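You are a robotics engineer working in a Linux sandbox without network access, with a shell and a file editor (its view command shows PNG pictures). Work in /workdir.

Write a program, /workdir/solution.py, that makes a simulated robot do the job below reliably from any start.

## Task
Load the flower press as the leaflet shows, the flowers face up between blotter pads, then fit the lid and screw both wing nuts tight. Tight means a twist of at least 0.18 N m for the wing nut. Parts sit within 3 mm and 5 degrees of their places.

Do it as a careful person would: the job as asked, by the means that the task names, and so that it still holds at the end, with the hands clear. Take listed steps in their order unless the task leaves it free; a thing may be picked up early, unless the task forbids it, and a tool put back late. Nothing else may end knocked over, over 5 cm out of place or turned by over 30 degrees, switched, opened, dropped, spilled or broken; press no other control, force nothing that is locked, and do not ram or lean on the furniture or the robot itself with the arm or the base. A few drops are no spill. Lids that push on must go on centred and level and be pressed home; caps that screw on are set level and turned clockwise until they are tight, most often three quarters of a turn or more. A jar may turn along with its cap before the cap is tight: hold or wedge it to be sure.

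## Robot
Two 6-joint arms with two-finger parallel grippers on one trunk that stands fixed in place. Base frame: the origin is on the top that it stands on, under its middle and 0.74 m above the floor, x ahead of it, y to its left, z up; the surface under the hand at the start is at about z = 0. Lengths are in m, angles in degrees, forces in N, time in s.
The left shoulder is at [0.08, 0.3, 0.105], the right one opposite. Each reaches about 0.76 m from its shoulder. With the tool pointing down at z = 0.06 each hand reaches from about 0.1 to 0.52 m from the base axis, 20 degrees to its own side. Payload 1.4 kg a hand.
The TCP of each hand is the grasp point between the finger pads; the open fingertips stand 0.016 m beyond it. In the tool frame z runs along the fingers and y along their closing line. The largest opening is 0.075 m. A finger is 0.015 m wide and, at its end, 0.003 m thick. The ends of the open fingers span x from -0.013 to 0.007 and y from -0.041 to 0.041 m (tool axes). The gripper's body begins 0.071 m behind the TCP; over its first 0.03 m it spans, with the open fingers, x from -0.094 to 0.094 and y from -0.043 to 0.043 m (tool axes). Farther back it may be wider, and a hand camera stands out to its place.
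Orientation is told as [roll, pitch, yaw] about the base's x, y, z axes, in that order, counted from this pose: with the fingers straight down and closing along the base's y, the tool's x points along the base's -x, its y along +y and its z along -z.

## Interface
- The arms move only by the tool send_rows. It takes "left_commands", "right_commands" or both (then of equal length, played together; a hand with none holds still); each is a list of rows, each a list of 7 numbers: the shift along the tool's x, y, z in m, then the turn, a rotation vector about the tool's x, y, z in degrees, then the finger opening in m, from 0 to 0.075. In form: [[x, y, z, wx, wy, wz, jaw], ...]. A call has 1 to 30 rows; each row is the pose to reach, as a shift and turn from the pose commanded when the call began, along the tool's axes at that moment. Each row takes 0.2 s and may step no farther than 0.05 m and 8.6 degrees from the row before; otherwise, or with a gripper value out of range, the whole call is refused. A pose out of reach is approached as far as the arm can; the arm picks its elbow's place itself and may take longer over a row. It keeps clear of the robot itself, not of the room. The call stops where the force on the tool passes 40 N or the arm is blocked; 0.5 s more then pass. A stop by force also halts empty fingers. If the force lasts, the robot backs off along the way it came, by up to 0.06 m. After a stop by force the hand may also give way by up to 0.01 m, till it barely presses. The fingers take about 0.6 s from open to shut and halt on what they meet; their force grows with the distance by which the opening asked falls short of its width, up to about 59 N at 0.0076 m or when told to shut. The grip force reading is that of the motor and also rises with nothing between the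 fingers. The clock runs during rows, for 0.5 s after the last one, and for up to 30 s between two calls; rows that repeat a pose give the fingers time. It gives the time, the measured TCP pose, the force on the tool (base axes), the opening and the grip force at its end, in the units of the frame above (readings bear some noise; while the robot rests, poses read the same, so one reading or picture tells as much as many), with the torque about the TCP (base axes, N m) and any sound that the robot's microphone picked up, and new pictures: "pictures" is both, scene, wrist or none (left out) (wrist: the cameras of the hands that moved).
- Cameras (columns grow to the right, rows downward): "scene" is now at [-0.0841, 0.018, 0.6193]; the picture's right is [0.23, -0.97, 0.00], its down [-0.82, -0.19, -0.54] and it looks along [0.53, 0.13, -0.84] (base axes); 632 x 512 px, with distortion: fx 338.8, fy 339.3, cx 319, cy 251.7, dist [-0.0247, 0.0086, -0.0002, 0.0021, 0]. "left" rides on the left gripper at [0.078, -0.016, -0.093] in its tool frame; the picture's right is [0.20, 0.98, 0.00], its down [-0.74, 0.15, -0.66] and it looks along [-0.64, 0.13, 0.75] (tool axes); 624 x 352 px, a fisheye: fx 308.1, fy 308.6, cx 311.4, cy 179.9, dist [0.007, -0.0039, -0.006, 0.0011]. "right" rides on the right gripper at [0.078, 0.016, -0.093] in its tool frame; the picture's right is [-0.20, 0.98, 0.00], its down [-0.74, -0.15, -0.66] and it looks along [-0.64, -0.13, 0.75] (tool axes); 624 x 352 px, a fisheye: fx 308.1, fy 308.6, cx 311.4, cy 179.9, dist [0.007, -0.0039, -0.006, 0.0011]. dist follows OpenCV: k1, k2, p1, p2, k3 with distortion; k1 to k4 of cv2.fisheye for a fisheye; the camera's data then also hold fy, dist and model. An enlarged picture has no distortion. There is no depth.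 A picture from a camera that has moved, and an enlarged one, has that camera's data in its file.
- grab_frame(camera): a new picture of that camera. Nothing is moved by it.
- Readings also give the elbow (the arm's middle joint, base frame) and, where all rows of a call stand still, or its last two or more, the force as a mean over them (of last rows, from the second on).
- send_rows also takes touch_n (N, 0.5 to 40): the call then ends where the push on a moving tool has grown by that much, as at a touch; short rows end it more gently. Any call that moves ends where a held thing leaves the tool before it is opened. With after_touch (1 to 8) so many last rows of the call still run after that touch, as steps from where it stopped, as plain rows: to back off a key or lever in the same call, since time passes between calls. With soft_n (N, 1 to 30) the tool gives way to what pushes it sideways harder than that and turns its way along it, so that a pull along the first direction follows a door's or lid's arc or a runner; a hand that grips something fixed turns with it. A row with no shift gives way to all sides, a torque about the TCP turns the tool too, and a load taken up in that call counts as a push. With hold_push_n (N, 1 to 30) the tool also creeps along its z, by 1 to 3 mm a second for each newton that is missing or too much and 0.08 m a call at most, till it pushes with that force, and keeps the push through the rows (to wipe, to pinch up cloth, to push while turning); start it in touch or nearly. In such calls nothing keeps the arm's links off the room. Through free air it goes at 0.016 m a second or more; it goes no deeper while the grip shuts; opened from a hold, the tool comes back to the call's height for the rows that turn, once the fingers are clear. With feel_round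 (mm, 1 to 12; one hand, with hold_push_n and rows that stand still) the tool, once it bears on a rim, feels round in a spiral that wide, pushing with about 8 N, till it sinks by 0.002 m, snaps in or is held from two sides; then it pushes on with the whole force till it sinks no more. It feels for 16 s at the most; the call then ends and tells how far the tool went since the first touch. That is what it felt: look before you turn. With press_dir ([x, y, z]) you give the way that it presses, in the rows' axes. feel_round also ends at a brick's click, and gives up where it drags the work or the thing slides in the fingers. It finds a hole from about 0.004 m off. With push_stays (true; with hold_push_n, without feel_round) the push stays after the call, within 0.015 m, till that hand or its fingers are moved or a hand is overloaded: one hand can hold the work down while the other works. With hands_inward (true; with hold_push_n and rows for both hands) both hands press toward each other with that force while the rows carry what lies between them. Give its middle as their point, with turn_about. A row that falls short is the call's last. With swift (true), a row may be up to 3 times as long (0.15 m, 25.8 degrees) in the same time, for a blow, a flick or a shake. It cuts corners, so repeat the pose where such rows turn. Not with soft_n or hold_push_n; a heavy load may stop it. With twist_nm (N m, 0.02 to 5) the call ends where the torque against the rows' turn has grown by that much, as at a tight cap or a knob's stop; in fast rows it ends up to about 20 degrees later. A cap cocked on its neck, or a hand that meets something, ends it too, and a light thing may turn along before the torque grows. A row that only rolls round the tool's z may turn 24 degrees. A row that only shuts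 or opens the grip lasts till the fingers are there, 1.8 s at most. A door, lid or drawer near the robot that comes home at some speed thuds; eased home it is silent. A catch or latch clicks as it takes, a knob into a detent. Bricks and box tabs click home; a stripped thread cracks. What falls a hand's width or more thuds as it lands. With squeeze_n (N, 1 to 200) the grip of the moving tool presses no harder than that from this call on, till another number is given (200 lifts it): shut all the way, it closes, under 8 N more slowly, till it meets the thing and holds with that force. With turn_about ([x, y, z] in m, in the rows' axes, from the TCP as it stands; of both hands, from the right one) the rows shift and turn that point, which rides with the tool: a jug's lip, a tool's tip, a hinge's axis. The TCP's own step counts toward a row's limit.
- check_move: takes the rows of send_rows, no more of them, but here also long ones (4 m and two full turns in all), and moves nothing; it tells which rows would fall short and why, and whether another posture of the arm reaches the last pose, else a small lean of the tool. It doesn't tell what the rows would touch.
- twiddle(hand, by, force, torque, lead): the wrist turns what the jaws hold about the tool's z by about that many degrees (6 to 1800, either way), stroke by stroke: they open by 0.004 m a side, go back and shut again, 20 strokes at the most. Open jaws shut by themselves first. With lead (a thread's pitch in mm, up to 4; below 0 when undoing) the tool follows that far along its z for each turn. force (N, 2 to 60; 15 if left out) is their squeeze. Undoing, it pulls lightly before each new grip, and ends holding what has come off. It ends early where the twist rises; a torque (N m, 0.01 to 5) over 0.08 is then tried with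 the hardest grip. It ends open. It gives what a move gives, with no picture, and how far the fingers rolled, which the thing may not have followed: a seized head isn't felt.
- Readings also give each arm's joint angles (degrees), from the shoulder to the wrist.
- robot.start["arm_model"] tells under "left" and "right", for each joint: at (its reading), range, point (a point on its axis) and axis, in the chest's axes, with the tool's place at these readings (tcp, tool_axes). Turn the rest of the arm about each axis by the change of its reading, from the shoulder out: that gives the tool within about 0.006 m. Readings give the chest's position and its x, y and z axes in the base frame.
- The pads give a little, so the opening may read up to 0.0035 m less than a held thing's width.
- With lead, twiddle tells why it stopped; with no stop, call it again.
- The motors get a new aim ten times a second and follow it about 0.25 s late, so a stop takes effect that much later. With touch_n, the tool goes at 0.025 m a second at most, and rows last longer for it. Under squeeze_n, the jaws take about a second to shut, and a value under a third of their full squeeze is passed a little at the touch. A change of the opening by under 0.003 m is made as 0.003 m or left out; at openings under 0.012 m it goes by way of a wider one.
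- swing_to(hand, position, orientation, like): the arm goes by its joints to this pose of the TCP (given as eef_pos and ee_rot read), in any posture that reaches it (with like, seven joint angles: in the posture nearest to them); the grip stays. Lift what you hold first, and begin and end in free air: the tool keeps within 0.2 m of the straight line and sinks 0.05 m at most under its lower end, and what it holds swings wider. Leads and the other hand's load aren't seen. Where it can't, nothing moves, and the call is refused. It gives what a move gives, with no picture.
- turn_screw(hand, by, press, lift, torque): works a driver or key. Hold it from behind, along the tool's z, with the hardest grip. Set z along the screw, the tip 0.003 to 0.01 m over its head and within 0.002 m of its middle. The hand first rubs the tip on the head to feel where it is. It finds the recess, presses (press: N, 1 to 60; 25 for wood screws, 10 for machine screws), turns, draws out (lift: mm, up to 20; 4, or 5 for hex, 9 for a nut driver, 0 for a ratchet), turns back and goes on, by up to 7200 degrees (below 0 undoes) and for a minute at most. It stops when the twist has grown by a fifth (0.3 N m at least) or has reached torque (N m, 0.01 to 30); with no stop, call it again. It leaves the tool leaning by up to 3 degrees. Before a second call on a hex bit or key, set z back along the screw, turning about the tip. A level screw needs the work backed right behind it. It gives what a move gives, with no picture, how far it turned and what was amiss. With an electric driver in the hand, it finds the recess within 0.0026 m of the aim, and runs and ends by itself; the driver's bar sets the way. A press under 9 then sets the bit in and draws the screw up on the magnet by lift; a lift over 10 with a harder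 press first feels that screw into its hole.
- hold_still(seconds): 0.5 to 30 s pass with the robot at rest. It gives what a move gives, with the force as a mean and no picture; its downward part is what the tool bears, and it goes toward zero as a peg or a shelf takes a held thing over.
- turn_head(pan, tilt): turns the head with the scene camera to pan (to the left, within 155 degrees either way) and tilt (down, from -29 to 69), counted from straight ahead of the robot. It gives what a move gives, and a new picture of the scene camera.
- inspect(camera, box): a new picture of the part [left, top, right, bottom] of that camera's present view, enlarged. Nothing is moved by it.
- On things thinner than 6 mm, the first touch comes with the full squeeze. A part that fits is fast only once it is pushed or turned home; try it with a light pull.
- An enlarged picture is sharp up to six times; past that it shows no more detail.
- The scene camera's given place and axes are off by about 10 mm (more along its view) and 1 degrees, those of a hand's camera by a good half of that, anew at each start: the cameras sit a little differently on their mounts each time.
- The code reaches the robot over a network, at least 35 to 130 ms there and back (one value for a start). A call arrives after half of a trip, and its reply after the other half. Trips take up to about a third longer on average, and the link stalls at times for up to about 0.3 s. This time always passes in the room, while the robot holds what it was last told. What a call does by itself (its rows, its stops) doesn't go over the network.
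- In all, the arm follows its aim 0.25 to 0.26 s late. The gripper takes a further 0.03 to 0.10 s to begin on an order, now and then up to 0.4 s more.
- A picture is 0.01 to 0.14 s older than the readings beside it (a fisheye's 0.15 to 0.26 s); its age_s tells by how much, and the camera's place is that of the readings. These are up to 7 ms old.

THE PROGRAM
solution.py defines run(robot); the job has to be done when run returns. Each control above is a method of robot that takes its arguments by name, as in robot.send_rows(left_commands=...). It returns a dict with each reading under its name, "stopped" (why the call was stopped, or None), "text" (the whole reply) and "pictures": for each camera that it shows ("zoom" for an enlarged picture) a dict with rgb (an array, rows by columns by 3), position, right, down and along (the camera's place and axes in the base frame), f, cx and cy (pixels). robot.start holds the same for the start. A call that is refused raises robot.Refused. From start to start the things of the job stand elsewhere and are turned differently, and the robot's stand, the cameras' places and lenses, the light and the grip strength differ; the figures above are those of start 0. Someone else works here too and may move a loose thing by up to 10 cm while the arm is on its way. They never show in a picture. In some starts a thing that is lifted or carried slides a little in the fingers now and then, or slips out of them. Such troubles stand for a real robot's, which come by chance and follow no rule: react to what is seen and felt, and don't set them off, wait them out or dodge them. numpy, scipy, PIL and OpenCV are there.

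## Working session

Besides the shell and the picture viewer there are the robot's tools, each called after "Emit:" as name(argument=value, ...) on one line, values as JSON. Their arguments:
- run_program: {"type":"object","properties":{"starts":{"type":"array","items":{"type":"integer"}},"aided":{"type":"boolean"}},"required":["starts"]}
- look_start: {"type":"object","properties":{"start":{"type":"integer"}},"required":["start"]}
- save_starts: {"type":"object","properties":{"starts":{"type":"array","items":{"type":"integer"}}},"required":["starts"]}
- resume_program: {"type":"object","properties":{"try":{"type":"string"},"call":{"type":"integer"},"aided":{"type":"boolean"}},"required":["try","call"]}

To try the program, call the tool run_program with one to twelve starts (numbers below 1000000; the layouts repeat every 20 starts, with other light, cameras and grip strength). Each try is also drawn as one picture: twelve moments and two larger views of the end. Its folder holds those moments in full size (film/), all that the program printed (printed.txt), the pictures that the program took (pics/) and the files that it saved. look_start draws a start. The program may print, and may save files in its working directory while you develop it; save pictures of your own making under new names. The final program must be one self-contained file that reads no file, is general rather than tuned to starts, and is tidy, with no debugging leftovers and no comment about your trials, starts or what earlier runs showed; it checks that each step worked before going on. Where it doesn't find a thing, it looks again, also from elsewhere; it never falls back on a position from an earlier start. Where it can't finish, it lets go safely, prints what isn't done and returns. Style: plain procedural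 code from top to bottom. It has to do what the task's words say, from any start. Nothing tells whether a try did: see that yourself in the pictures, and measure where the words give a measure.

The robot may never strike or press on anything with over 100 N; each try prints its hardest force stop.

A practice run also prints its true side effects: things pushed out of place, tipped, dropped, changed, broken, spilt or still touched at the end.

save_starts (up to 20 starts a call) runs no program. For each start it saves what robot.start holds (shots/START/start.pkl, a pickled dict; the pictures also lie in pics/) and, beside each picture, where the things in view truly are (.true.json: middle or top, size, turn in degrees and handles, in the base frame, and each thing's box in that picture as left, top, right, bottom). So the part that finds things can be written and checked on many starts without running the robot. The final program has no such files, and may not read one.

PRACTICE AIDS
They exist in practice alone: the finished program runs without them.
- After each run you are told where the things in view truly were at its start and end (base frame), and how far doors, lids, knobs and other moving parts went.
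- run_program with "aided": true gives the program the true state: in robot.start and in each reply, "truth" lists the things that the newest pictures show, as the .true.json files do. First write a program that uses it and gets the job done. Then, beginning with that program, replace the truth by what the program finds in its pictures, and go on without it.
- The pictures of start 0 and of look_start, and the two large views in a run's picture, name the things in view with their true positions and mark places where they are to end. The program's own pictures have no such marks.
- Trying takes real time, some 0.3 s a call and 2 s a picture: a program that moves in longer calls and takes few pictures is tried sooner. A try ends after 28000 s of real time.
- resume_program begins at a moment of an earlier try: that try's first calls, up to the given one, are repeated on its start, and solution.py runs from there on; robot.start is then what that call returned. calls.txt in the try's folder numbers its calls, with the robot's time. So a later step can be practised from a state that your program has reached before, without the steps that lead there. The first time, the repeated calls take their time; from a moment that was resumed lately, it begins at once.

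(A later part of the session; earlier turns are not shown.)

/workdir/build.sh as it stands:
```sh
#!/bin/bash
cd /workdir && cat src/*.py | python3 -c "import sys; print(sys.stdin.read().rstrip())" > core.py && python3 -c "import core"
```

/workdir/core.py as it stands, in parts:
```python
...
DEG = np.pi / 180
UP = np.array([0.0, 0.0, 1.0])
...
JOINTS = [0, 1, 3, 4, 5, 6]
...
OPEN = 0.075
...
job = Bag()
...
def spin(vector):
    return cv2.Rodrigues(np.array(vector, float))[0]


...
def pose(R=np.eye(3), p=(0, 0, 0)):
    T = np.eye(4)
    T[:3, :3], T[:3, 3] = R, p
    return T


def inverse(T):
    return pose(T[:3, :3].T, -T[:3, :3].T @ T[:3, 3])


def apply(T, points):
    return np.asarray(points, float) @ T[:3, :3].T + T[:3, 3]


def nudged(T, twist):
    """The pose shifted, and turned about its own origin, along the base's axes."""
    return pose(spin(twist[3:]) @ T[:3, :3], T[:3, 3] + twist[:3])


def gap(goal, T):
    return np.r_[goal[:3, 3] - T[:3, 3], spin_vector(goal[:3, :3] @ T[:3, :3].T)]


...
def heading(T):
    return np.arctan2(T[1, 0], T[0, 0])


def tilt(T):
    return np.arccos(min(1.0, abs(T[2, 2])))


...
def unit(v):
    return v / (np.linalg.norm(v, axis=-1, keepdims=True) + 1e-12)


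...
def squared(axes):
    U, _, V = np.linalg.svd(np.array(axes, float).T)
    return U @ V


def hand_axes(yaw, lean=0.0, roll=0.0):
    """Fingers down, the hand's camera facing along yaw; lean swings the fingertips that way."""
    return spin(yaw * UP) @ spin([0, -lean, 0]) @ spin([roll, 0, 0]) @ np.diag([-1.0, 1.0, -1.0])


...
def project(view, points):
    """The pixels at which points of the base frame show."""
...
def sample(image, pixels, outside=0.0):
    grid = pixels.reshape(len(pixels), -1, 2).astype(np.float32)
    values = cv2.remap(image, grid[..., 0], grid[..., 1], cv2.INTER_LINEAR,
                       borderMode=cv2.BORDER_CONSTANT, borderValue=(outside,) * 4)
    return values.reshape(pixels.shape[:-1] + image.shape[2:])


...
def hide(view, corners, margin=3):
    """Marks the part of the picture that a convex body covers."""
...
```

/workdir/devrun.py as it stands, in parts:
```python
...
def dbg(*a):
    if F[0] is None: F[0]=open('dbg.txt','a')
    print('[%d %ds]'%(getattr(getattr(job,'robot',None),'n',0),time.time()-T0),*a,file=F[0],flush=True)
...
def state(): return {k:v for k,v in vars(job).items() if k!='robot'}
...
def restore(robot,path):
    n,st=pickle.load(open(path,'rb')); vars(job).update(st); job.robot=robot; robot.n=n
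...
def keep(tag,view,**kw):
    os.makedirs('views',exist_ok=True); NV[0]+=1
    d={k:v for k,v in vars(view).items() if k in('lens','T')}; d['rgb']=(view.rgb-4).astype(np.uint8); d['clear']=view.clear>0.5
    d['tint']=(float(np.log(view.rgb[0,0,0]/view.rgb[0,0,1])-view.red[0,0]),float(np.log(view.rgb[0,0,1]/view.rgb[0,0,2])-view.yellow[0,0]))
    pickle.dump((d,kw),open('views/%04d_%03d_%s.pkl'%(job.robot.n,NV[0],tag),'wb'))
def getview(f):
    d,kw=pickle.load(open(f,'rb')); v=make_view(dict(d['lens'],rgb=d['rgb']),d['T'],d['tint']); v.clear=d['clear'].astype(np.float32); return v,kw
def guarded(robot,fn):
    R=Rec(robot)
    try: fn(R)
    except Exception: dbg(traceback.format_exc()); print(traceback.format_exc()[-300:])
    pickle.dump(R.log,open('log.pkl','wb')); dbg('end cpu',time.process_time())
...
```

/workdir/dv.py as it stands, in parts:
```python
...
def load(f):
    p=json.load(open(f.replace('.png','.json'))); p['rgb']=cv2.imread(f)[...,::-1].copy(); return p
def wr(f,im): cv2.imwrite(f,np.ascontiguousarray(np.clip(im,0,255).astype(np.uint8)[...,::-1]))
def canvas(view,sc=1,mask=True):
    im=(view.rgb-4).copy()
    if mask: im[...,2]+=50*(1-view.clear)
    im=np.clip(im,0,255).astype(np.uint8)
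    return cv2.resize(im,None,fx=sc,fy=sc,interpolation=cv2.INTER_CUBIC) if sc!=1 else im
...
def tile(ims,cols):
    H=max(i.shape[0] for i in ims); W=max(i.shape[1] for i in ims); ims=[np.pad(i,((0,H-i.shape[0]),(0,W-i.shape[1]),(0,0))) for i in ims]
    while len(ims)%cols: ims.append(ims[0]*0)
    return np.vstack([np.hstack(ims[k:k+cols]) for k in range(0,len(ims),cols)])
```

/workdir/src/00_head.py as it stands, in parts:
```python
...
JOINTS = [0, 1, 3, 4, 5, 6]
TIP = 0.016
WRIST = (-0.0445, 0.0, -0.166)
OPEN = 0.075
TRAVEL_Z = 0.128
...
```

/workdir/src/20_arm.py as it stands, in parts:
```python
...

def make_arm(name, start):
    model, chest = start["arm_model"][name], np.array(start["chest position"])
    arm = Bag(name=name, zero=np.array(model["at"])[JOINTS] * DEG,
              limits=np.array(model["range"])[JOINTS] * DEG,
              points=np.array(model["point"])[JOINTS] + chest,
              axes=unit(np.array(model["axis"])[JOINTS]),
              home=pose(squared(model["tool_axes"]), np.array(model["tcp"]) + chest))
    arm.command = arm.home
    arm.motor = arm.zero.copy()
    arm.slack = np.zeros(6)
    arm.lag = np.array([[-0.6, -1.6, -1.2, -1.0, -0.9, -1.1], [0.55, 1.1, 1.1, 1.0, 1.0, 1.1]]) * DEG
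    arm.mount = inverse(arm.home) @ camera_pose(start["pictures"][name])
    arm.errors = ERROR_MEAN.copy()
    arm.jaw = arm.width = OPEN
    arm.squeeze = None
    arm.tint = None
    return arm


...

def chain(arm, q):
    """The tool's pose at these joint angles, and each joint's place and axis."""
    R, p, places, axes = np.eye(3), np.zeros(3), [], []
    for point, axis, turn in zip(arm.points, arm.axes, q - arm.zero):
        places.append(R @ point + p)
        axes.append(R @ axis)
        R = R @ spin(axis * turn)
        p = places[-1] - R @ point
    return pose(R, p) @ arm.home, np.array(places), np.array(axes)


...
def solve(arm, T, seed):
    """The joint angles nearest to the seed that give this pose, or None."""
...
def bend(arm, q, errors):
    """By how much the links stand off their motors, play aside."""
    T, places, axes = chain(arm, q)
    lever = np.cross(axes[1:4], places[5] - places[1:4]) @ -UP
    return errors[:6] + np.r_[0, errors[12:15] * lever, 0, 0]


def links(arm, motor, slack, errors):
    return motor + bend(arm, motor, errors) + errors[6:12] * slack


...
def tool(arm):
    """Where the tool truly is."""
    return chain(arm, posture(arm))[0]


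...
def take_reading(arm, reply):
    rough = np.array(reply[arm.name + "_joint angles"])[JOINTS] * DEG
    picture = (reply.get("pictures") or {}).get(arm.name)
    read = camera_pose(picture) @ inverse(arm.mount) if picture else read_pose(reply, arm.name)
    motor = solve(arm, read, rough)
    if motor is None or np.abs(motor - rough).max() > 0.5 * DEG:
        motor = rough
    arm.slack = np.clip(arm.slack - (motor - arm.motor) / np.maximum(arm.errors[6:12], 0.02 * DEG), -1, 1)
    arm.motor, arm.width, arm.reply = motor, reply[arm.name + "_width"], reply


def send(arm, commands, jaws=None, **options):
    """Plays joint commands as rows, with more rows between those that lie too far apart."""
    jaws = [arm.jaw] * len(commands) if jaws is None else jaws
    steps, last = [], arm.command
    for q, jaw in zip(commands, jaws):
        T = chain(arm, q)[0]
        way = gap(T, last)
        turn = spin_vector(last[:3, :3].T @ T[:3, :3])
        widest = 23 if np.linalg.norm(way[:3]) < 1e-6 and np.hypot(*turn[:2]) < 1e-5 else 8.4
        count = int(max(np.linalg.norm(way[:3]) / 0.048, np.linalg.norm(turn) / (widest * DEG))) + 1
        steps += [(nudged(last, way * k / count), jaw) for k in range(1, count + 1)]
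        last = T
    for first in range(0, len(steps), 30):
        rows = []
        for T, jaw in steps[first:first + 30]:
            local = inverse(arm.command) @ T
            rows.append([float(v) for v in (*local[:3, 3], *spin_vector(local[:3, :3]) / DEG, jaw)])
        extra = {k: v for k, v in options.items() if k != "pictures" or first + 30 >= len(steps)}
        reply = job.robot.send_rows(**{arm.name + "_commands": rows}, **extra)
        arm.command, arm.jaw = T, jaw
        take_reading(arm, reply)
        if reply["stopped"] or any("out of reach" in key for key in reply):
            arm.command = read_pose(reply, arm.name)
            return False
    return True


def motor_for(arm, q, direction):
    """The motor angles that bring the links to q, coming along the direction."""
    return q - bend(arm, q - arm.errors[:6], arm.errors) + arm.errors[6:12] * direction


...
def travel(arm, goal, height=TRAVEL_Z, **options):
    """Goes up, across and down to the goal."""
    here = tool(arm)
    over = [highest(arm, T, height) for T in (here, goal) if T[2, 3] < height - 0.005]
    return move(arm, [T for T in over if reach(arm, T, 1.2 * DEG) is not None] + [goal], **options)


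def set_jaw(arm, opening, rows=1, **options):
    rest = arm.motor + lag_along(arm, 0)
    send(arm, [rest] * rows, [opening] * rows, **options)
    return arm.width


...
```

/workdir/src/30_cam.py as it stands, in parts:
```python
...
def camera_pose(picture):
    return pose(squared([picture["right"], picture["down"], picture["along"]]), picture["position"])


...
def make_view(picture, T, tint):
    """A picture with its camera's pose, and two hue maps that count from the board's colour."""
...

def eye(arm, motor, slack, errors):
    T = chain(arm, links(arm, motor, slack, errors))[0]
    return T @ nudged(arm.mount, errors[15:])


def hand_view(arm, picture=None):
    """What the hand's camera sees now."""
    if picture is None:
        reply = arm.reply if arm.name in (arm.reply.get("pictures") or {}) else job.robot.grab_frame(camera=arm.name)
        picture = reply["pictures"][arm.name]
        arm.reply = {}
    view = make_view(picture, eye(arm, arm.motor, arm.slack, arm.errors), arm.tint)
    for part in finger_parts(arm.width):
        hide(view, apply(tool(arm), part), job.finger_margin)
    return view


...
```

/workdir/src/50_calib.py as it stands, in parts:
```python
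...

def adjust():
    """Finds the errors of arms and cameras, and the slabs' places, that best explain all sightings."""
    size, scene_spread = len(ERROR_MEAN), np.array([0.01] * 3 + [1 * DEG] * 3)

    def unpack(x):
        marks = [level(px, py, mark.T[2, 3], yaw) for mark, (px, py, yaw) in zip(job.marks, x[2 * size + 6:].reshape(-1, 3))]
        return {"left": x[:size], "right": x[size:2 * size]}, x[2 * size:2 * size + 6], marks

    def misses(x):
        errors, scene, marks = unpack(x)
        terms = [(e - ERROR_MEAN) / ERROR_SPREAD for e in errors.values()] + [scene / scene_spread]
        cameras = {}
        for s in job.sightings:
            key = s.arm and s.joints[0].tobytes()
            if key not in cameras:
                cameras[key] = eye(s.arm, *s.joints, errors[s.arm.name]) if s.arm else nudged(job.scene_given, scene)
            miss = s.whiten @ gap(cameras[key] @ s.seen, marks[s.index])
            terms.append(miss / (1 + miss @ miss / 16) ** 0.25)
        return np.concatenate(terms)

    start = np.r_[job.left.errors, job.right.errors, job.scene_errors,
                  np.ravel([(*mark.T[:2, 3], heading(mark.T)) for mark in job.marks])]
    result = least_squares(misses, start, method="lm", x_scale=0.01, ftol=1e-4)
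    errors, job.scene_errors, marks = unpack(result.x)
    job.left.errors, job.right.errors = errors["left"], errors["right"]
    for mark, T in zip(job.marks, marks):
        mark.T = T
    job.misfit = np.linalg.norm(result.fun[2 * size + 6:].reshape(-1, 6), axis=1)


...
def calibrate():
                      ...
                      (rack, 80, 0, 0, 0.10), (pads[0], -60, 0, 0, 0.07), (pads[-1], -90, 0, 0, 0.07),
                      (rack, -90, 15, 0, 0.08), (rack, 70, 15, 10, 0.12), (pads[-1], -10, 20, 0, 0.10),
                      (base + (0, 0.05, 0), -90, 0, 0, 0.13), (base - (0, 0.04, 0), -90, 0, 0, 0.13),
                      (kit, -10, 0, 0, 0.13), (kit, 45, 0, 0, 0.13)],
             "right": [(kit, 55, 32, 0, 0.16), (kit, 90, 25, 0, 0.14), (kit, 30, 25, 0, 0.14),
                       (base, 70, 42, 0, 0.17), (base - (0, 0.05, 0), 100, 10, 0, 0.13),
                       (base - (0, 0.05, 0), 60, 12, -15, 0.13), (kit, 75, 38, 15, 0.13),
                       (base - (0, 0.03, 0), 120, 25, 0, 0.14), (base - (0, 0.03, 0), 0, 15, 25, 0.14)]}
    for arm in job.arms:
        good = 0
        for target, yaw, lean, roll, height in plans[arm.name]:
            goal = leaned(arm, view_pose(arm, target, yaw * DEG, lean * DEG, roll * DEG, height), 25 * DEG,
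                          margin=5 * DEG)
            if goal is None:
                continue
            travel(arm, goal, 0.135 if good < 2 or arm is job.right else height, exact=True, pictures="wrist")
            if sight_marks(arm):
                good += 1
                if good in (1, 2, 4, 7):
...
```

```bash
cd /workdir
python3 - <<'E'
s=open('/workdir/src/20_arm.py').read()
a=s.index('def make_arm'); b=s.index('def chain')
s=s[:a]+'''# An arm's errors: joint offsets, sag for each metre of lever, the camera's twist, the stand's shift and tilt.
ERROR_MEAN = np.r_[np.zeros(6), np.array([1, 0, 4, 5]) * DEG, np.zeros(11)]
ERROR_SPREAD = np.r_[np.full(6, 2 * DEG), np.array([1, 1.5, 3, 3]) * DEG, np.full(3, 0.004), np.full(3, 0.8 * DEG),
                     np.full(3, 0.008), np.full(2, 1 * DEG)]
PLAY = np.array([0.2, 0, 0, 0.2, 0.2, 0.2]) * DEG


def make_arm(name, start):
    """An arm as it truly stands; its model is the arm as readings and commands take it."""
    given, chest = start["arm_model"][name], np.array(start["chest position"])
    model = Bag(zero=np.array(given["at"])[JOINTS] * DEG, points=np.array(given["point"])[JOINTS] + chest,
                axes=unit(np.array(given["axis"])[JOINTS]),
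                home=pose(squared(given["tool_axes"]), np.array(given["tcp"]) + chest))
    arm = Bag(name=name, model=model, zero=model.zero, limits=np.array(given["range"])[JOINTS] * DEG,
              command=model.home, motor=model.zero.copy(), slack=np.zeros(6),
              lag=np.array([[-0.6, -1.6, -1.2, -1.0, -0.9, -1.1], [0.55, 1.1, 1.1, 1.0, 1.0, 1.1]]) * DEG,
              mount=inverse(model.home) @ camera_pose(start["pictures"][name]),
              jaw=OPEN, width=OPEN, tint=None, reply={})
    set_errors(arm, ERROR_MEAN.copy())
    return arm


def stand(arm, errors):
    foot = pose(p=arm.model.points[0])
    return nudged(foot, np.r_[errors[16:21], 0]) @ inverse(foot)


def set_errors(arm, errors):
    T = stand(arm, errors)
    arm.errors, arm.home = errors, T @ arm.model.home
    arm.points, arm.axes = apply(T, arm.model.points), arm.model.axes @ T[:3, :3].T
    arm.eye = nudged(arm.mount, errors[10:16])


'''+s[b:]
s=s.replace('''    T, places, axes = chain(arm, q)
    lever = np.cross(axes[1:4], places[5] - places[1:4]) @ -UP
    return errors[:6] + np.r_[0, errors[12:15] * lever, 0, 0]''','''    T, places, axes = chain(arm.model, q)
    lever = np.cross(axes[1:5], apply(T, (-0.02, 0, -0.06)) - places[1:5]) @ -UP
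    return errors[:6] + np.r_[0, errors[6:10] * lever, 0]''')
s=s.replace('+ errors[6:12] * slack','+ PLAY * slack').replace('motor = solve(arm, read, rough)','motor = solve(arm.model, read, rough)')
s=s.replace('np.maximum(arm.errors[6:12], 0.02 * DEG)','PLAY.max()').replace('+ arm.errors[6:12] * direction','+ PLAY * direction')
s=s.replace('''        T = chain(arm, q)[0]
        way = gap(T, last)''','''        T = chain(arm.model, q)[0]
        way = gap(T, last)''')
open('/workdir/src/20_arm.py','w').write(s)
s=open('/workdir/src/30_cam.py').read()
a=s.index('def eye('); b=s.index('def hand_view')
s=s[:a]+s[b:]
s=s.replace('eye(arm, arm.motor, arm.slack, arm.errors)','tool(arm) @ arm.eye')
open('/workdir/src/30_cam.py','w').write(s)
s=open('/workdir/src/50_calib.py').read()
s=s.replace('''def adjust():''','''def eye(arm, motor, slack, errors):
    """Where a hand's camera would be with these errors."""
    T = chain(arm.model, links(arm, motor, slack, errors))[0]
    return stand(arm, errors) @ T @ nudged(arm.mount, errors[10:16])


def adjust():''')
s=s.replace('''    job.left.errors, job.right.errors = errors["left"], errors["right"]
''','''    for arm in job.arms:
        set_errors(arm, errors[arm.name])
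''')
open('/workdir/src/50_calib.py','w').write(s)
E
./build.sh; cat > tmp/conv.py <<'E'
from devrun import *
st=pickle.load(open('tmp/cal0.pkl','rb')); vars(job).update(st)
for a in job.arms:
    a.model=Bag(zero=a.zero,points=a.points,axes=a.axes,home=a.home); set_errors(a,ERROR_MEAN.copy())
t=time.process_time(); adjust(); print(time.process_time()-t,job.misfit.round(1))
for m in job.marks: print(m.kind,m.T[:3,3],heading(m.T)/DEG)
for a in job.arms: print(a.name,(a.errors[:10]/DEG).round(2),(a.errors[10:13]*1000).round(1),(a.errors[13:16]/DEG).round(2),(a.errors[16:19]*1000).round(1),(a.errors[19:]/DEG).round(2))
print(job.scene_errors)
pickle.dump((37,state()),open('tmp/ck_cal0.pkl','wb'))
E
python3 tmp/conv.py; tail -3 runs/006_start0/calls.txt
cat > solution.py <<'E'
import sys; sys.path.insert(0,'/workdir')
from devrun import *
def main(R):
    restore(R,'/workdir/tmp/ck_cal0.pkl')
    arm=job.left
    travel(arm,pose(hand_axes(-90*DEG),(0.24,0.10,0.10)),exact=True)
    for w in (0.075,0.056,0.038,0.015,0.0):
        set_jaw(arm,w,4,pictures='wrist',squeeze_n=10)
        keep('jaw',hand_view(arm),w=arm.width,tool=tool(arm))
        p=R.inspect(camera='left',box=[190,90,430,225])['pictures']['zoom']
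        keep('jawzoom',make_view(p,tool(arm)@arm.eye,arm.tint),w=arm.width,tool=tool(arm))
        dbg(w,arm.width,{k:v for k,v in p.items() if k!='rgb'})
def run(robot): guarded(robot,main)
E
```

```text
6.689451078 [1.  2.4 0.7 0.8 0.7 0.9 1.5 1.3 2.3 1.4 1.4 1.5 0.8 1.1 3.5 1.4 1.6 1.6 0.8 1.7 1.  1.  0.7 2.  1.  0.9 1.3 1.6 1.2 0.9 1.6 2.  1.  1.  1.2 0.7 0.9 1.  0.8 1.1 2.3 1.3
 2.  1.9 1.7 2.2 2.7 1.1 0.6 0.8 1.2 1.  1.8 1.3 3.  1.5 1.7 2.4 2.1 1.4 1.2 0.8 1.1 1.7 1.8 1.3 2.3 0.7 3.3 2.1 1.3 2.3 2.1 1.6 2.6 1.9 1.4 0.8 0.4]
lid [0.4413 0.1174 0.02  ] 89.40948246314619
base [0.3293 0.1186 0.023 ] 89.46368328957641
pad [0.3636 0.3582 0.022 ] 89.41617289737539
pad [0.2796 0.359  0.022 ] 89.41276200138411
pad [0.4475 0.3575 0.022 ] 89.42616304477289
pad [0.1957 0.3598 0.022 ] 89.39556156682816
left [ 0.31  0.   -0.09 -1.22 -0.96 -1.36  0.86 -0.82  6.1   7.34] [-2.4  0.8  4.2] [-0.56  0.45  0.18] [-2.   1.4 -3.7] [ 0.12 -0.61]
right [-0.81  0.74  0.87  1.83 -0.25  0.26  0.69 -0.95  0.34  4.82] [ 2.2 -2.1 -1.6] [ 0.52 -0.37  0.25] [ 9.1  2.7 -3. ] [-0.32 -1.28]
[-0.011  -0.0064  0.0028 -0.0038  0.0137 -0.0124]
35 125.7 s send_rows
36 131.5 s send_rows
37 137.5 s send_rows
```

Emit:
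resume_program(try="runs/006_start0", call=37)

```text
start 0: the program ran to its end; ended at 159 s after 12 calls; force stops 0; side effects: none; picture: runs/007_start0/film.png
truly, at the start (base frame, m): press base middle [0.327, 0.12, 0.052], turned -90.0 degrees; blotter pad middle [0.191, 0.36, 0.019], turned -90.0 degrees; yellow chrysanthemum head middle [0.218, -0.026, 0.013], turned 138.0 degrees; yellow chrysanthemum head middle [0.493, -0.238, 0.008], turned -89.0 degrees; yellow chrysanthemum head middle [0.149, 0.006, 0.011], turned -134.0 degrees; blotter pad middle [0.275, 0.36, 0.019], turned -90.0 degrees; purple aster head middle [0.377, -0.24, 0.009], turned 158.0 degrees; purple aster head middle [0.335, -0.025, 0.013], turned -74.0 degrees; purple aster head middle [0.478, -0.151, 0.013], turned -167.0 degrees; blotter pad middle [0.359, 0.36, 0.019], turned -90.0 degrees; pink daisy head middle [0.385, -0.174, 0.013], turned -83.0 degrees; pink daisy head middle [0.322, -0.117, 0.013], turned 149.0 degrees; pink daisy head middle [0.418, -0.074, 0.013], turned 89.0 degrees; blotter pad middle [0.443, 0.36, 0.019], turned -90.0 degrees; press lid middle [0.439, 0.12, 0.014], turned -90.0 degrees; wing nut middle [0.219, 0.153, 0.017], turned -133.0 degrees
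truly, at the end (base frame, m): press base middle [0.327, 0.12, 0.052], turned -90.0 degrees; blotter pad middle [0.191, 0.36, 0.019], turned -90.0 degrees; yellow chrysanthemum head middle [0.218, -0.026, 0.013], turned 138.0 degrees; yellow chrysanthemum head middle [0.493, -0.238, 0.008], turned -89.0 degrees; yellow chrysanthemum head middle [0.149, 0.006, 0.011], turned -134.0 degrees; blotter pad middle [0.275, 0.36, 0.019], turned -90.0 degrees; purple aster head middle [0.377, -0.24, 0.009], turned 158.0 degrees; purple aster head middle [0.335, -0.025, 0.013], turned -74.0 degrees; purple aster head middle [0.478, -0.151, 0.013], turned -167.0 degrees; blotter pad middle [0.359, 0.36, 0.019], turned -90.0 degrees; pink daisy head middle [0.385, -0.174, 0.013], turned -83.0 degrees; pink daisy head middle [0.322, -0.117, 0.013], turned 149.0 degrees; pink daisy head middle [0.418, -0.074, 0.013], turned 89.0 degrees; blotter pad middle [0.443, 0.36, 0.019], turned -90.0 degrees; press lid middle [0.439, 0.12, 0.014], turned -90.0 degrees; wing nut middle [0.219, 0.153, 0.017], turned -133.0 degrees
```

```bash
cd /workdir && cut -c1-420 runs/007_start0/dbg.txt | head -3; cat > tmp/a1.py <<'E'
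from devrun import *
fs=sorted(glob.glob('runs/007_start0/views/*.pkl'))
ims=[canvas(getview(f)[0],1,'zoom' not in f) for f in fs]; print([getview(f)[1]['w'] for f in fs])
wr('tmp/o.png',tile([ims[k] for k in (0,4,8,1,5,9)],3))
E
python3 tmp/a1.py
```

```text
[41 86s] 0.075 0.0749 {'position': array([0.2238, 0.1803, 0.2   ]), 'right': array([ 0.9711,  0.2384, -0.0017]), 'down': array([ 0.1858, -0.7521,  0.6324]), 'along': array([ 0.1495, -0.6144, -0.7747]), 'f': 738.2, 'cx': 315.8, 'cy': 371.5, 'age_s': 0.174}
[43 88s] 0.056 0.0559 {'position': array([0.2238, 0.1804, 0.2001]), 'right': array([ 0.9709,  0.2392, -0.002 ]), 'down': array([ 0.1868, -0.7526,  0.6314]), 'along': array([ 0.1496, -0.6135, -0.7754]), 'f': 738.2, 'cx': 315.8, 'cy': 371.5, 'age_s': 0.19}
[45 90s] 0.038 0.0399 {'position': array([0.2238, 0.1804, 0.2002]), 'right': array([ 0.9709,  0.2391, -0.0019]), 'down': array([ 0.1867, -0.7526,  0.6315]), 'along': array([ 0.1496, -0.6135, -0.7754]), 'f': 738.2, 'cx': 315.8, 'cy': 371.5, 'age_s': 0.18}
[0.0749, 0.0749, 0.0559, 0.0559, 0.0399, 0.0399, 0.016, 0.016, 0.0, 0.0]
```

View /workdir/tmp/o.png

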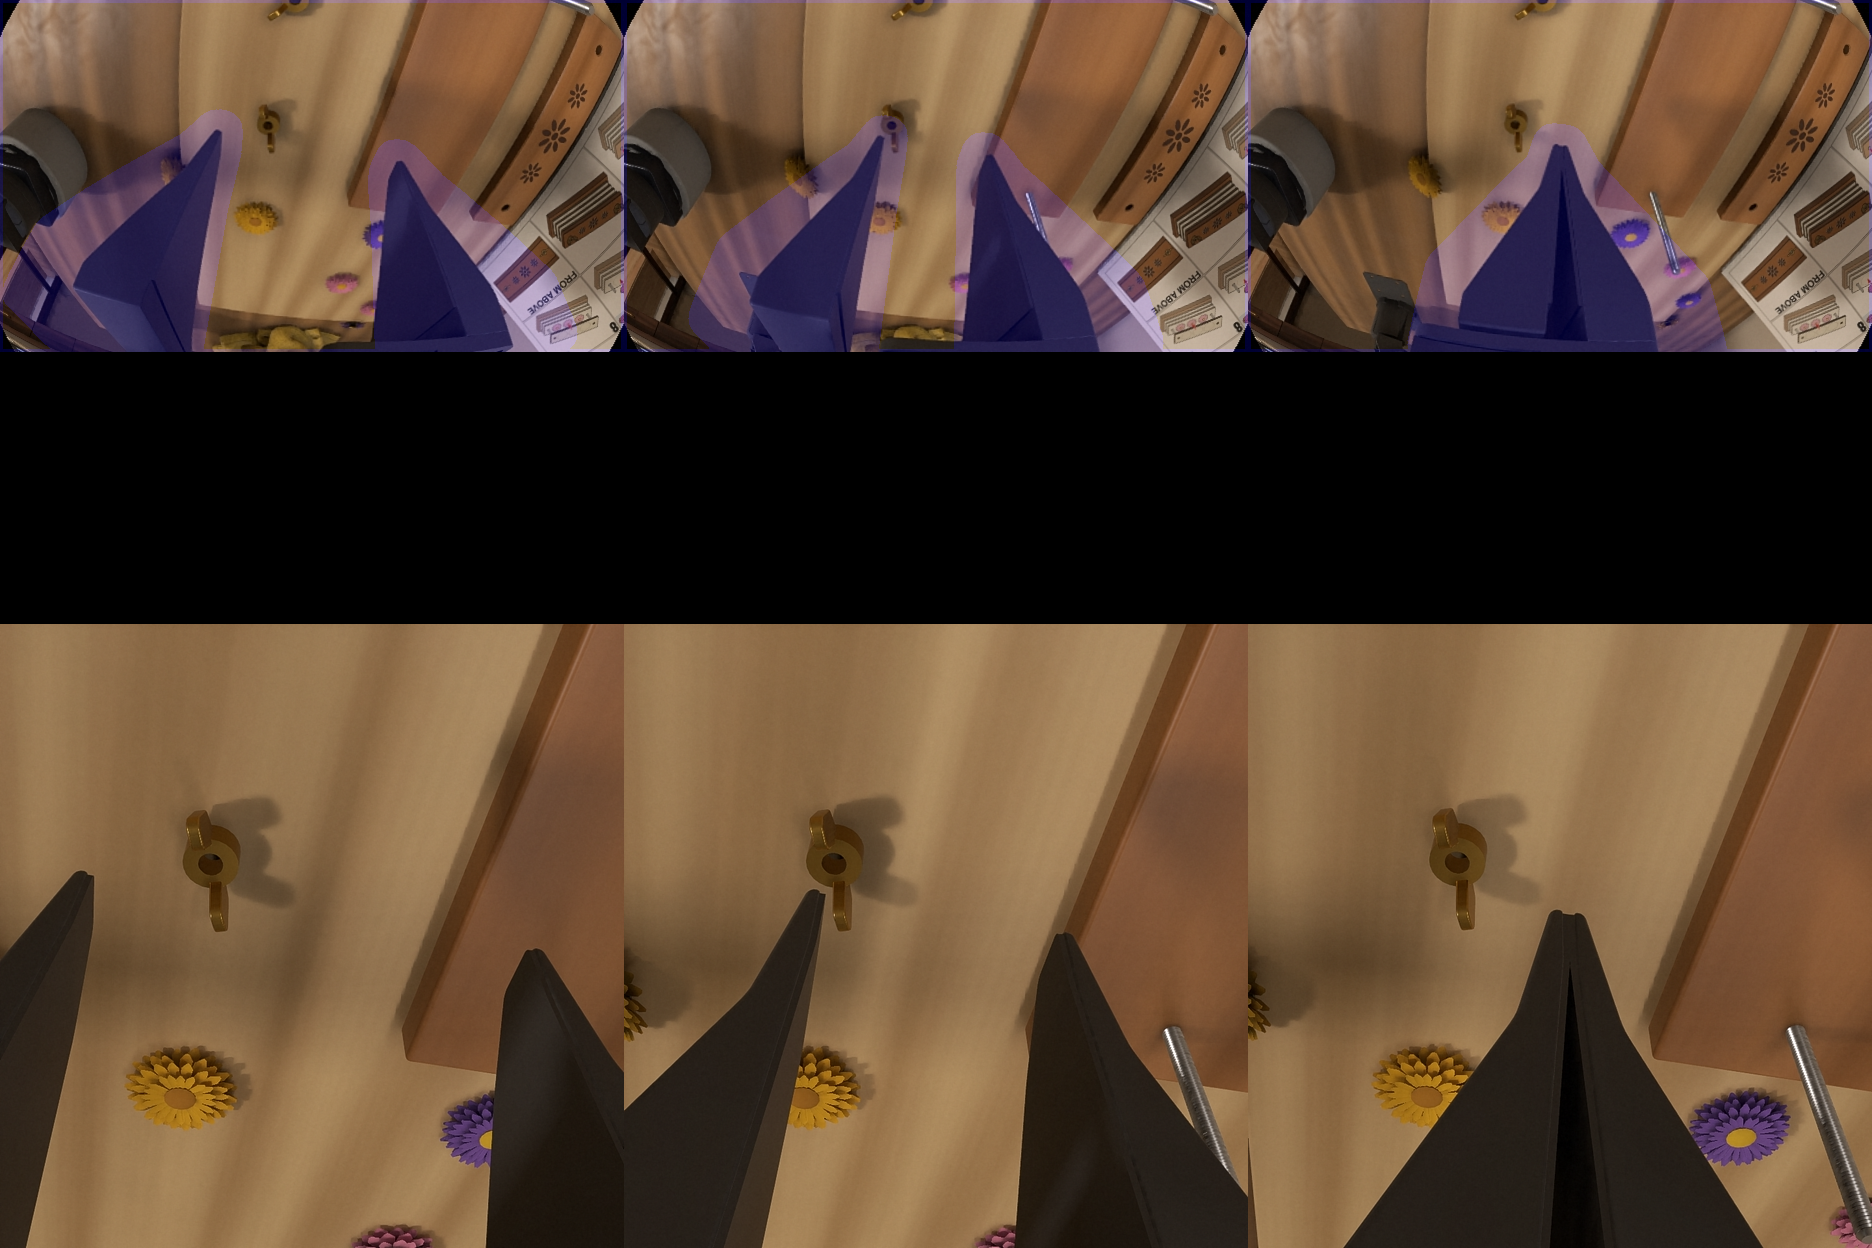

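```bash
cd /workdir && cat > tmp/a1.py <<'E'
from devrun import *
class R: pass
restore(R,'tmp/ck_cal0.pkl'); arm=job.left
fs=sorted(glob.glob('runs/007_start0/views/*zoom.pkl')); obs=[]
for f in fs[:4]:
    v,kw=getview(f); v.T=arm.eye; w=kw['w']
    for side in (-1,1):
        c=project(v,np.array([[0.003,side*(w/2+.002),TIP]]))[0]
        g=c+np.stack(np.meshgrid(np.arange(-14,14,.25),np.arange(-20,20,.25)),-1)
        L=sample(v.light,g); m=(L<62).astype(np.uint8); n,lab=cv2.connectedComponents(m); m=lab==np.bincount(lab[-1][lab[-1]>0]).argmax()
        p=g[m]; d=unit(project(v,np.array([[0.004,side*(w/2+.002),TIP+.001]]))[0]-c); s=p@d
        a=p[s>s.max()-1.5].mean(0); a=a+d*(s.max()-a@d); obs.append((side,w,a,v)); print(w,side,c.round(1),a.round(1))
def f(x):
    r=[]
    for side,w,a,v in obs:
        p=spin([x[3],0,x[4]])@np.array([0,side*(w/2+x[1]),0])+[x[0],x[5],x[2]]; r+=list(project(v,p[None])[0]-a)
    return r
r=least_squares(f,[.003,.002,.016,0,0,0],x_scale=.001); print('x,y0,z,roll,yaw,ymid',r.x*[1000,1000,1000,1/DEG,1/DEG,1000],r.fun.round(2))
E
python3 tmp/a1.py
```

```text
0.0749 -1 [ 82.9 254.4] [ 82.2 246.5]
0.0749 1 [525.8 326.9] [536.6 323.9]
0.0559 -1 [140.4 263.8] [141.6 256.7]
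0.0559 1 [476.4 318.8] [486.3 315.6]
0.0399 -1 [187.8 271.6] [190.9 265.1]
0.0399 1 [434.  311.9] [446.9 291.8]
0.016 -1 [257.2 282.9] [262.7 277.6]
0.016 1 [369.3 301.3] [375.8 296.8]
x,y0,z,roll,yaw,ymid [ 6.4954  1.8684 13.2463  0.7624  0.1394  0.4434] [-0.28  0.47  1.06 -4.16  0.19 -0.2   0.76 -3.94  0.23 -0.71 -3.37 12.97  0.21 -1.73  1.21 -2.7 ]
```

```bash
cd /workdir && cat > tmp/a1.py <<'E'
from devrun import *
def apex(v,light,P):
    c=project(v,P[None])[0]; d=unit(project(v,(P+[.001,0,.001])[None])[0]-c)
    g=c+np.stack(np.meshgrid(np.arange(-28,28,.25),np.arange(-30,45,.25)),-1)
    L=sample(light,g); dark=np.percentile(L[-60:],10)
    m=(L<dark*1.7).astype(np.uint8); m=cv2.morphologyEx(m,cv2.MORPH_OPEN,np.ones((7,7),np.uint8)); n,lab=cv2.connectedComponents(m); m=lab==np.bincount(lab[-1][lab[-1]>0]).argmax()
    p=g[m]; s=p@d; a=p[s>s.max()-1.2].mean(0); return a+d*(s.max()-a@d)
rows=[];ims=[]
for k in range(20):
    st=pickle.load(open('shots/%d/start.pkl'%k,'rb'))
    for nm in('left','right'):
        arm=make_arm(nm,st); v=make_view(st['pictures'][nm],arm.mount,None); w=st[nm+'_width']
        A=[apex(v,v.light,np.array([.004,s*(w/2+.0017),TIP])) for s in(-1,1)]
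        f=lambda x:np.concatenate([project(v,(spin([0,0,x[3]])@np.array([0,s*(w/2+.0017),0])+x[:3])[None])[0]-a for s,a in zip((-1,1),A)])
        x=least_squares(f,[.004,0,TIP,0],x_scale=.001).x; rows.append(x*[1000,1000,1000,1/DEG])
        if k<3: print(arm.mount[:3,3]*1000,v.lens['f'])
rows=np.array(rows); print(rows.T.round(1)); print(np.median(rows,0),rows.std(0))
E
python3 tmp/a1.py
```

```text
[ 77.3011 -16.4394 -95.1705] 308.1
[ 78.4937  15.553  -93.222 ] 308.1
[ 77.8207 -16.0396 -95.0487] 308.1
[ 76.6627  16.928  -93.1902] 308.1
[ 77.6784 -16.5089 -95.0487] 308.1
[ 78.3972  17.1357 -93.065 ] 308.1
[[ 16.2   4.7  14.8   8.8   1.9   8.1   8.5  15.5  14.6   4.2  11.5   8.7  -7.4  22.7   1.3   3.7  14.6  -2.   14.1   7.8  13.2   1.4   3.4  -0.1  14.3  -1.8  12.3
    3.3  15.5  16.2  14.5  -5.    1.6   8.9   1.    8.7   6.8  15.7  18.9   5. ]
 [ -2.3   2.7   0.6  -0.1  -1.7  -0.5  -5.7   0.   -2.2   0.9  -6.4   4.2  -4.3  -0.7   2.9  -3.    0.3   4.1  -2.4  -6.4  -1.4  -1.1   1.    4.6   1.3  -3.6  -0.9
    0.4  -5.4  -0.6  -4.3  -0.2  -0.8  -5.2  -4.1  -1.   -0.7  -4.3   1.8  -0.6]
 [  6.3  15.9  18.2  20.1  14.4  17.4  17.9   7.3  14.4   8.   18.2  17.8  19.1   9.2  20.2  16.5   7.   18.1  11.5  20.7  10.6  24.2   9.5  31.9  10.9  20.2  16.7
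   10.6   6.   13.2   9.9  27.8  20.1  14.4  21.3  19.5  20.3  14.3   9.6  25.2]
 [ 10.4   0.4   4.5 -11.5  -0.2  -0.2  12.7 -11.    6.9  -0.2   7.5   1.9  -6.9   4.1   0.9  -0.6  12.9   0.7   9.8 -14.3  12.    0.9   0.2   0.5  10.9  -0.5   8.7
   -0.3  10.9  -5.8  10.   -0.   -1.   -0.2   0.1 -12.4  -0.7  10.3   5.    0.6]]
[ 8.5908 -0.758  16.6037  0.5503] [6.9558 2.8242 5.9823 6.9228]
```

```bash
cd /workdir && cat > tmp/a1.py <<'E'
from devrun import *
class R: pass
restore(R,'tmp/ck_cal0.pkl'); arm=job.left
fs=sorted(glob.glob('runs/007_start0/views/*zoom.pkl')); ims=[]
# silhouettes -> tangent planes; fit 3D lines to outer / inner edges
for f,side in ((fs[0],-1),(fs[0],1),(fs[3],-1),(fs[4],1)):
    v,kw=getview(f); v.T=arm.eye; w=kw['w']
    c=project(v,np.array([[0.003,side*(w/2+.002),TIP]]))[0].astype(int)
    im=np.clip(canvas(v,1,False)[c[1]-20:c[1]+130,c[0]-55:c[0]+55].astype(float)/255,0,1)**0.6*330
    ims.append(cv2.resize(im,None,fx=4,fy=4,interpolation=cv2.INTER_CUBIC)); print(c[0]-55,c[1]-20)
wr('tmp/o.png',tile(ims,4))
E
python3 tmp/a1.py
```

```text
27 234
470 306
202 262
269 274
```

View /workdir/tmp/o.png

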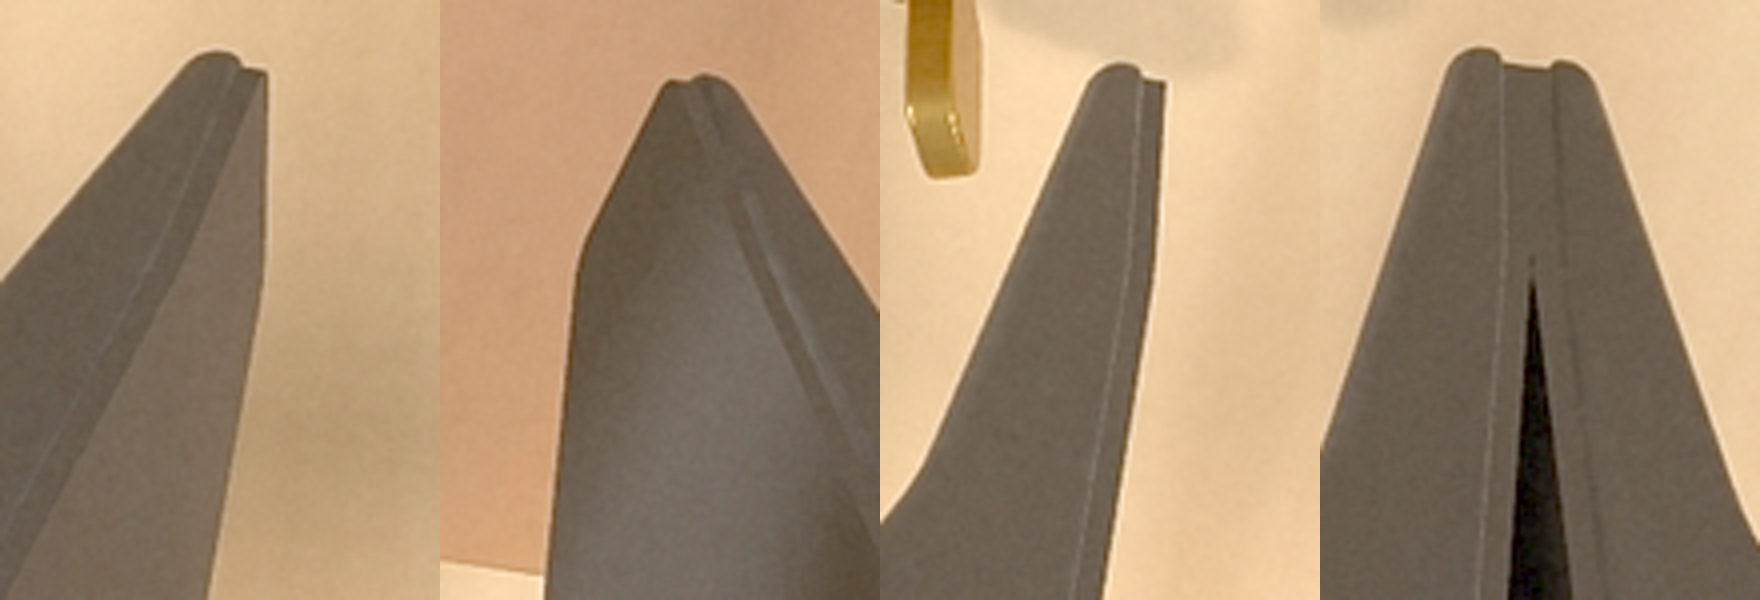

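```bash
cd /workdir && cat > tmp/a1.py <<'E'
from devrun import *
class R: pass
restore(R,'tmp/ck_cal0.pkl'); arm=job.left
fs=sorted(glob.glob('runs/007_start0/views/*zoom.pkl')); v,kw=getview(fs[0]); v.T=arm.eye
A=[(-1,.0749,(93.4,251.9)),(1,.0749,(526.6,326.1)),(-1,.016,(273.4,281.9)),(1,0,(319.9,290.1))]
D=[(-1,.0749,(92.6,302.4)),(1,.0749,(504.6,369.4))]
B=[(-1,.0749,(81.1,246.1)),(1,.0749,(536.6,323.6)),(-1,.016,(262,277.2))]
def f(x):
    r=[]
    for L,(px,y0,pz) in ((A,(x[0],0,x[1])),(D,(x[2],0,x[3])),(B,x[4:7])):
        for s,w,a in L: r+=list(project(v,(spin([x[8],0,x[9]])@np.array([0,s*(w/2+y0),0])+[px,x[7],pz])[None])[0]-a)
    return r
r=least_squares(f,[.003,.016,-.003,.016,.003,.002,.016,0,0,0],x_scale=.001); print((r.x[:8]*1000).round(2),r.x[8:]/DEG,r.fun.round(1))
E
python3 tmp/a1.py
```

```text
[ 5.87 12.59 -4.56 12.78  6.12  1.99 13.24  0.43] [0.5059 0.7935] [-0.3 -0.4 -0.1 -0.4 -0.2  0.5 -0.   0.2  0.2  0.4  0.2 -0.4  0.3 -0.2  0.   0.6 -0.1 -0.3]
```

```bash
cd /workdir && python3 - <<'E'
s=open('/workdir/src/50_calib.py').read()
s=s.replace('''def adjust():''','''def sight_fingertips(arm, views):
    """Finds the ends of the open fingers, which stay dark in all of the hand's pictures."""
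    view = Bag(lens=views[0].lens, T=arm.eye)
    light = np.max([v.light for v in views], 0)
    arm.tips = []
    for side in (-1, 1):
        end = np.array([FINGER_END[0], side * (OPEN / 2 + FINGER_END[1]), TIP])
        expected, ahead = project(view, [end, end + (0.001, 0, 0.001)])
        grid = expected + np.stack(np.meshgrid(np.arange(-35, 35, 0.25), np.arange(-35, 50, 0.25)), -1)
        patch = sample(light, grid)
        dark = patch < 0.65 * np.percentile(patch[-80:], 10) + 0.35 * np.percentile(patch[:140], 50)
        labels = cv2.connectedComponents(dark.astype(np.uint8))[1]
        if dark[-1].any():
            finger = grid[labels == np.bincount(labels[-1][dark[-1]]).argmax()]
            outward = unit(ahead - expected)
            far = finger @ outward
            middle = finger[far > far.max() - 1.0].mean(0)
            arm.tips.append((end, middle + outward * (far.max() - middle @ outward), view.lens))


def adjust():''')
s=s.replace('''        cameras = {}
''','''        for arm in job.arms:
            camera = nudged(arm.mount, errors[arm.name][10:16])
            terms += [(project(Bag(lens=lens, T=camera), end) - pixel) / 0.5 for end, pixel, lens in arm.tips]
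        cameras = {}
''')
s=s.replace("job.misfit = np.linalg.norm(result.fun[2 * size + 6:].reshape(-1, 6), axis=1)","job.misfit = np.linalg.norm(result.fun[-6 * len(job.sightings):].reshape(-1, 6), axis=1)")
open('/workdir/src/50_calib.py','w').write(s)
s=open('/workdir/src/20_arm.py').read()
s=s.replace('tint=None, reply={})','tint=None, reply={}, tips=[])')
open('/workdir/src/20_arm.py','w').write(s)
s=open('/workdir/src/00_head.py').read()
s=s.replace('TIP = 0.016\n','TIP = 0.016\nFINGER_END = (0.0055, 0.002)\n')
open('/workdir/src/00_head.py','w').write(s)
E
./build.sh; cat > tmp/conv2.py <<'E'
from devrun import *
class R: pass
restore(R,'tmp/ck_cal0.pkl')
for a in job.arms:
    ns=sorted({s.n for s in job.sightings if s.arm is a}); vs=[getview(glob.glob('runs/006_start0/views/%04d*'%n)[0])[0] for n in ns]
    for k in (2,4,len(vs)): sight_fingertips(a,vs[:k]); print([t[1].round(2) for t in a.tips])
adjust(); print(job.misfit.mean())
for a in job.arms: print(a.name,(a.errors[:10]/DEG).round(2),(a.errors[10:13]*1000).round(1),(a.errors[13:16]/DEG).round(2),(a.errors[16:19]*1000).round(1),(a.errors[19:]/DEG).round(2),[(project(Bag(lens=l,T=a.eye),e)-p).round(2) for e,p,l in a.tips])
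pickle.dump((37,state()),open('tmp/ck_cal1.pkl','wb'))
arm=job.left
fs=sorted(glob.glob('runs/007_start0/views/*jaw.pkl')); V=[getview(f) for f in fs]
bg=np.max([v.light for v,_ in V],0); valid=bg>60; valid[330:]=0
def parts(w,r): return [np.array([(x,side*(w/2+y),z) for z,x0,x1,t in r[k:k+2] for x in(x0,x1) for y in(0,t)]) for side in(-1,1) for k in range(len(r)-1)]
def cost(r):
    c=0
    for v,kw in V:
        v.T=arm.eye; v.clear=np.ones_like(v.light)
        for p in parts(kw['w'],r): hide(v,p,0)
        dark=(v.light<0.45*bg+15); c+=((v.clear>0)&dark&valid).sum()*2+((v.clear==0)&~dark&valid).sum()
    return c
r=np.array([(16,-5.2,5.5,3.2),(0,-8,8,6),(-30,-14,14,16),(-58,-20,20,22),(-75,-20,20,22)])*1e-3; best=cost(r)
for st in (.004,.002,.001,.0005):
  for rep in range(2):
    for i in range(1,5):
        for j in range(4):
            for d in(st,-st):
                r2=r.copy(); r2[i,j]+=d; c=cost(r2)
                if c<best: best,r=c,r2
print(best,(r*1000).round(1).tolist()); cost(r)
wr('tmp/o.png',tile([canvas(V[k][0])[100:] for k in (0,2,3)],3))
E
time python3 tmp/conv2.py
```

```text
[array([217.37, 130.03]), array([400.35, 160.28])]
[array([217.45, 129.74]), array([399.9 , 160.53])]
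[array([217.42, 129.74]), array([399.83, 160.5 ])]
[array([231.64, 159.74]), array([408.6 , 130.02])]
[array([231.99, 159.71]), array([407.77, 130.08])]
[array([231.8, 159.7]), array([407.69, 130.05])]
1.4759531391051701
left [ 0.29  0.05 -0.15 -1.2  -0.95 -1.62  0.79 -0.73  7.2   9.34] [-2.2  0.2  5.7] [-0.56  0.47 -0.07] [-2.1  1.8 -2.2] [ 0.12 -0.61] [array([0.22, 0.08]), array([-0.07, -0.27])]
right [-0.77  0.97  0.86  1.53 -0.26 -0.06  0.76 -0.51  1.34  6.24] [ 1.8 -1.  -0.4] [ 0.55 -0.27  0.58] [ 9.   2.  -1.2] [-0.13 -1.4 ] [array([1.01, 0.13]), array([-0.45,  0.1 ])]
18299 [[16.0, -5.2, 5.5, 3.2], [-1.0, -17.5, 5.0, 6.0], [-37.0, -29.0, 8.0, 17.0], [-57.0, -34.0, 7.0, 26.0], [-76.5, -20.0, 6.5, 9.0]]
real	0m5.099s
user	0m4.882s
sys	0m0.258s
```

View /workdir/tmp/o.png

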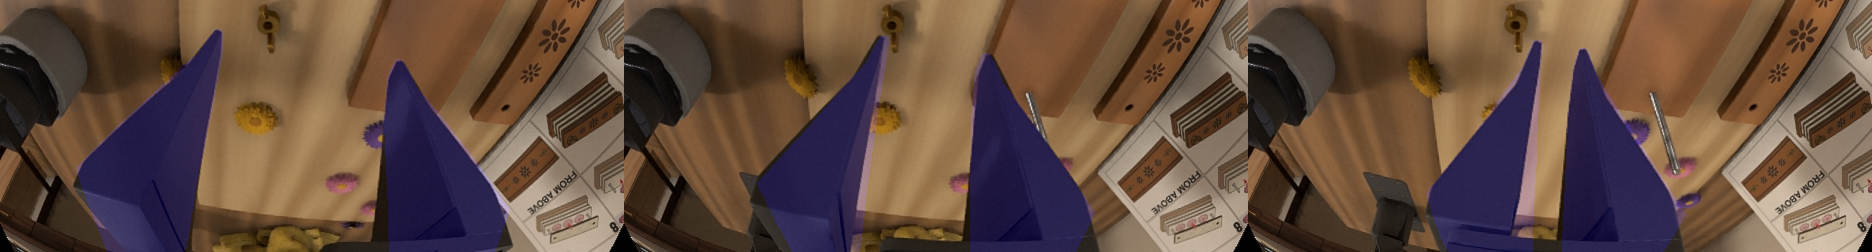

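```bash
cd /workdir && cat > tmp/a1.py <<'E'
from devrun import *
class R: pass
restore(R,'tmp/ck_cal1.pkl'); arm=job.left
fs=sorted(glob.glob('runs/007_start0/views/*jaw*.pkl')); V=[getview(f) for f in fs]
bgs=[np.max([v.light for v,_ in V[k::2]],0) for k in (0,1)]
def parts(w,r): return [np.array([(x,side*(w/2+y),z) for z,x0,x1,t,i in r[k:k+2] for x in(x0,x1) for y in(i,t)]) for side in(-1,1) for k in range(len(r)-1)]
def cost(r):
    c=0
    for k in (0,1,3,5,6,7,8,9):
        v,kw=V[k]; bg=bgs[k%2]; valid=bg>60
        if k%2==0: valid[330:]=0
        v.T=arm.eye; v.clear=np.ones_like(v.light)
        for p in parts(kw['w'],r): hide(v,p,0)
        dark=(v.light<0.45*bg+15); c+=((v.clear>0)&dark&valid).sum()*2+((v.clear==0)&~dark&valid).sum()
    return c
r=np.array([(16,-5.2,5.5,3.2,0),(-2,-9,9,6,0),(-30,-16,16,16,1),(-58,-24,20,22,2),(-75,-24,20,22,2)])*1e-3; best=cost(r)
for st in (.004,.002,.001,.0005):
  for rep in range(3):
    for i in range(1,5):
        for j in range(5):
            for d in(st,-st):
                r2=r.copy(); r2[i,j]+=d; c=cost(r2)
                if c<best: best,r=c,r2
print(best,(r*1000).round(1).tolist()); cost(r)
wr('tmp/o.png',tile([canvas(V[k][0])[-350:] for k in (0,1,7)],3))
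E
time python3 tmp/a1.py
```

```text
26256 [[16.0, -5.2, 5.5, 3.2, 0.0], [-3.0, -20.0, 5.5, 6.0, 0.0], [-24.0, -34.5, 6.5, 12.0, 1.0], [-47.5, -45.5, 7.0, 22.0, 3.0], [-77.5, -25.0, 9.0, 29.0, 6.0]]
real	0m8.441s
user	0m7.936s
sys	0m0.124s
```

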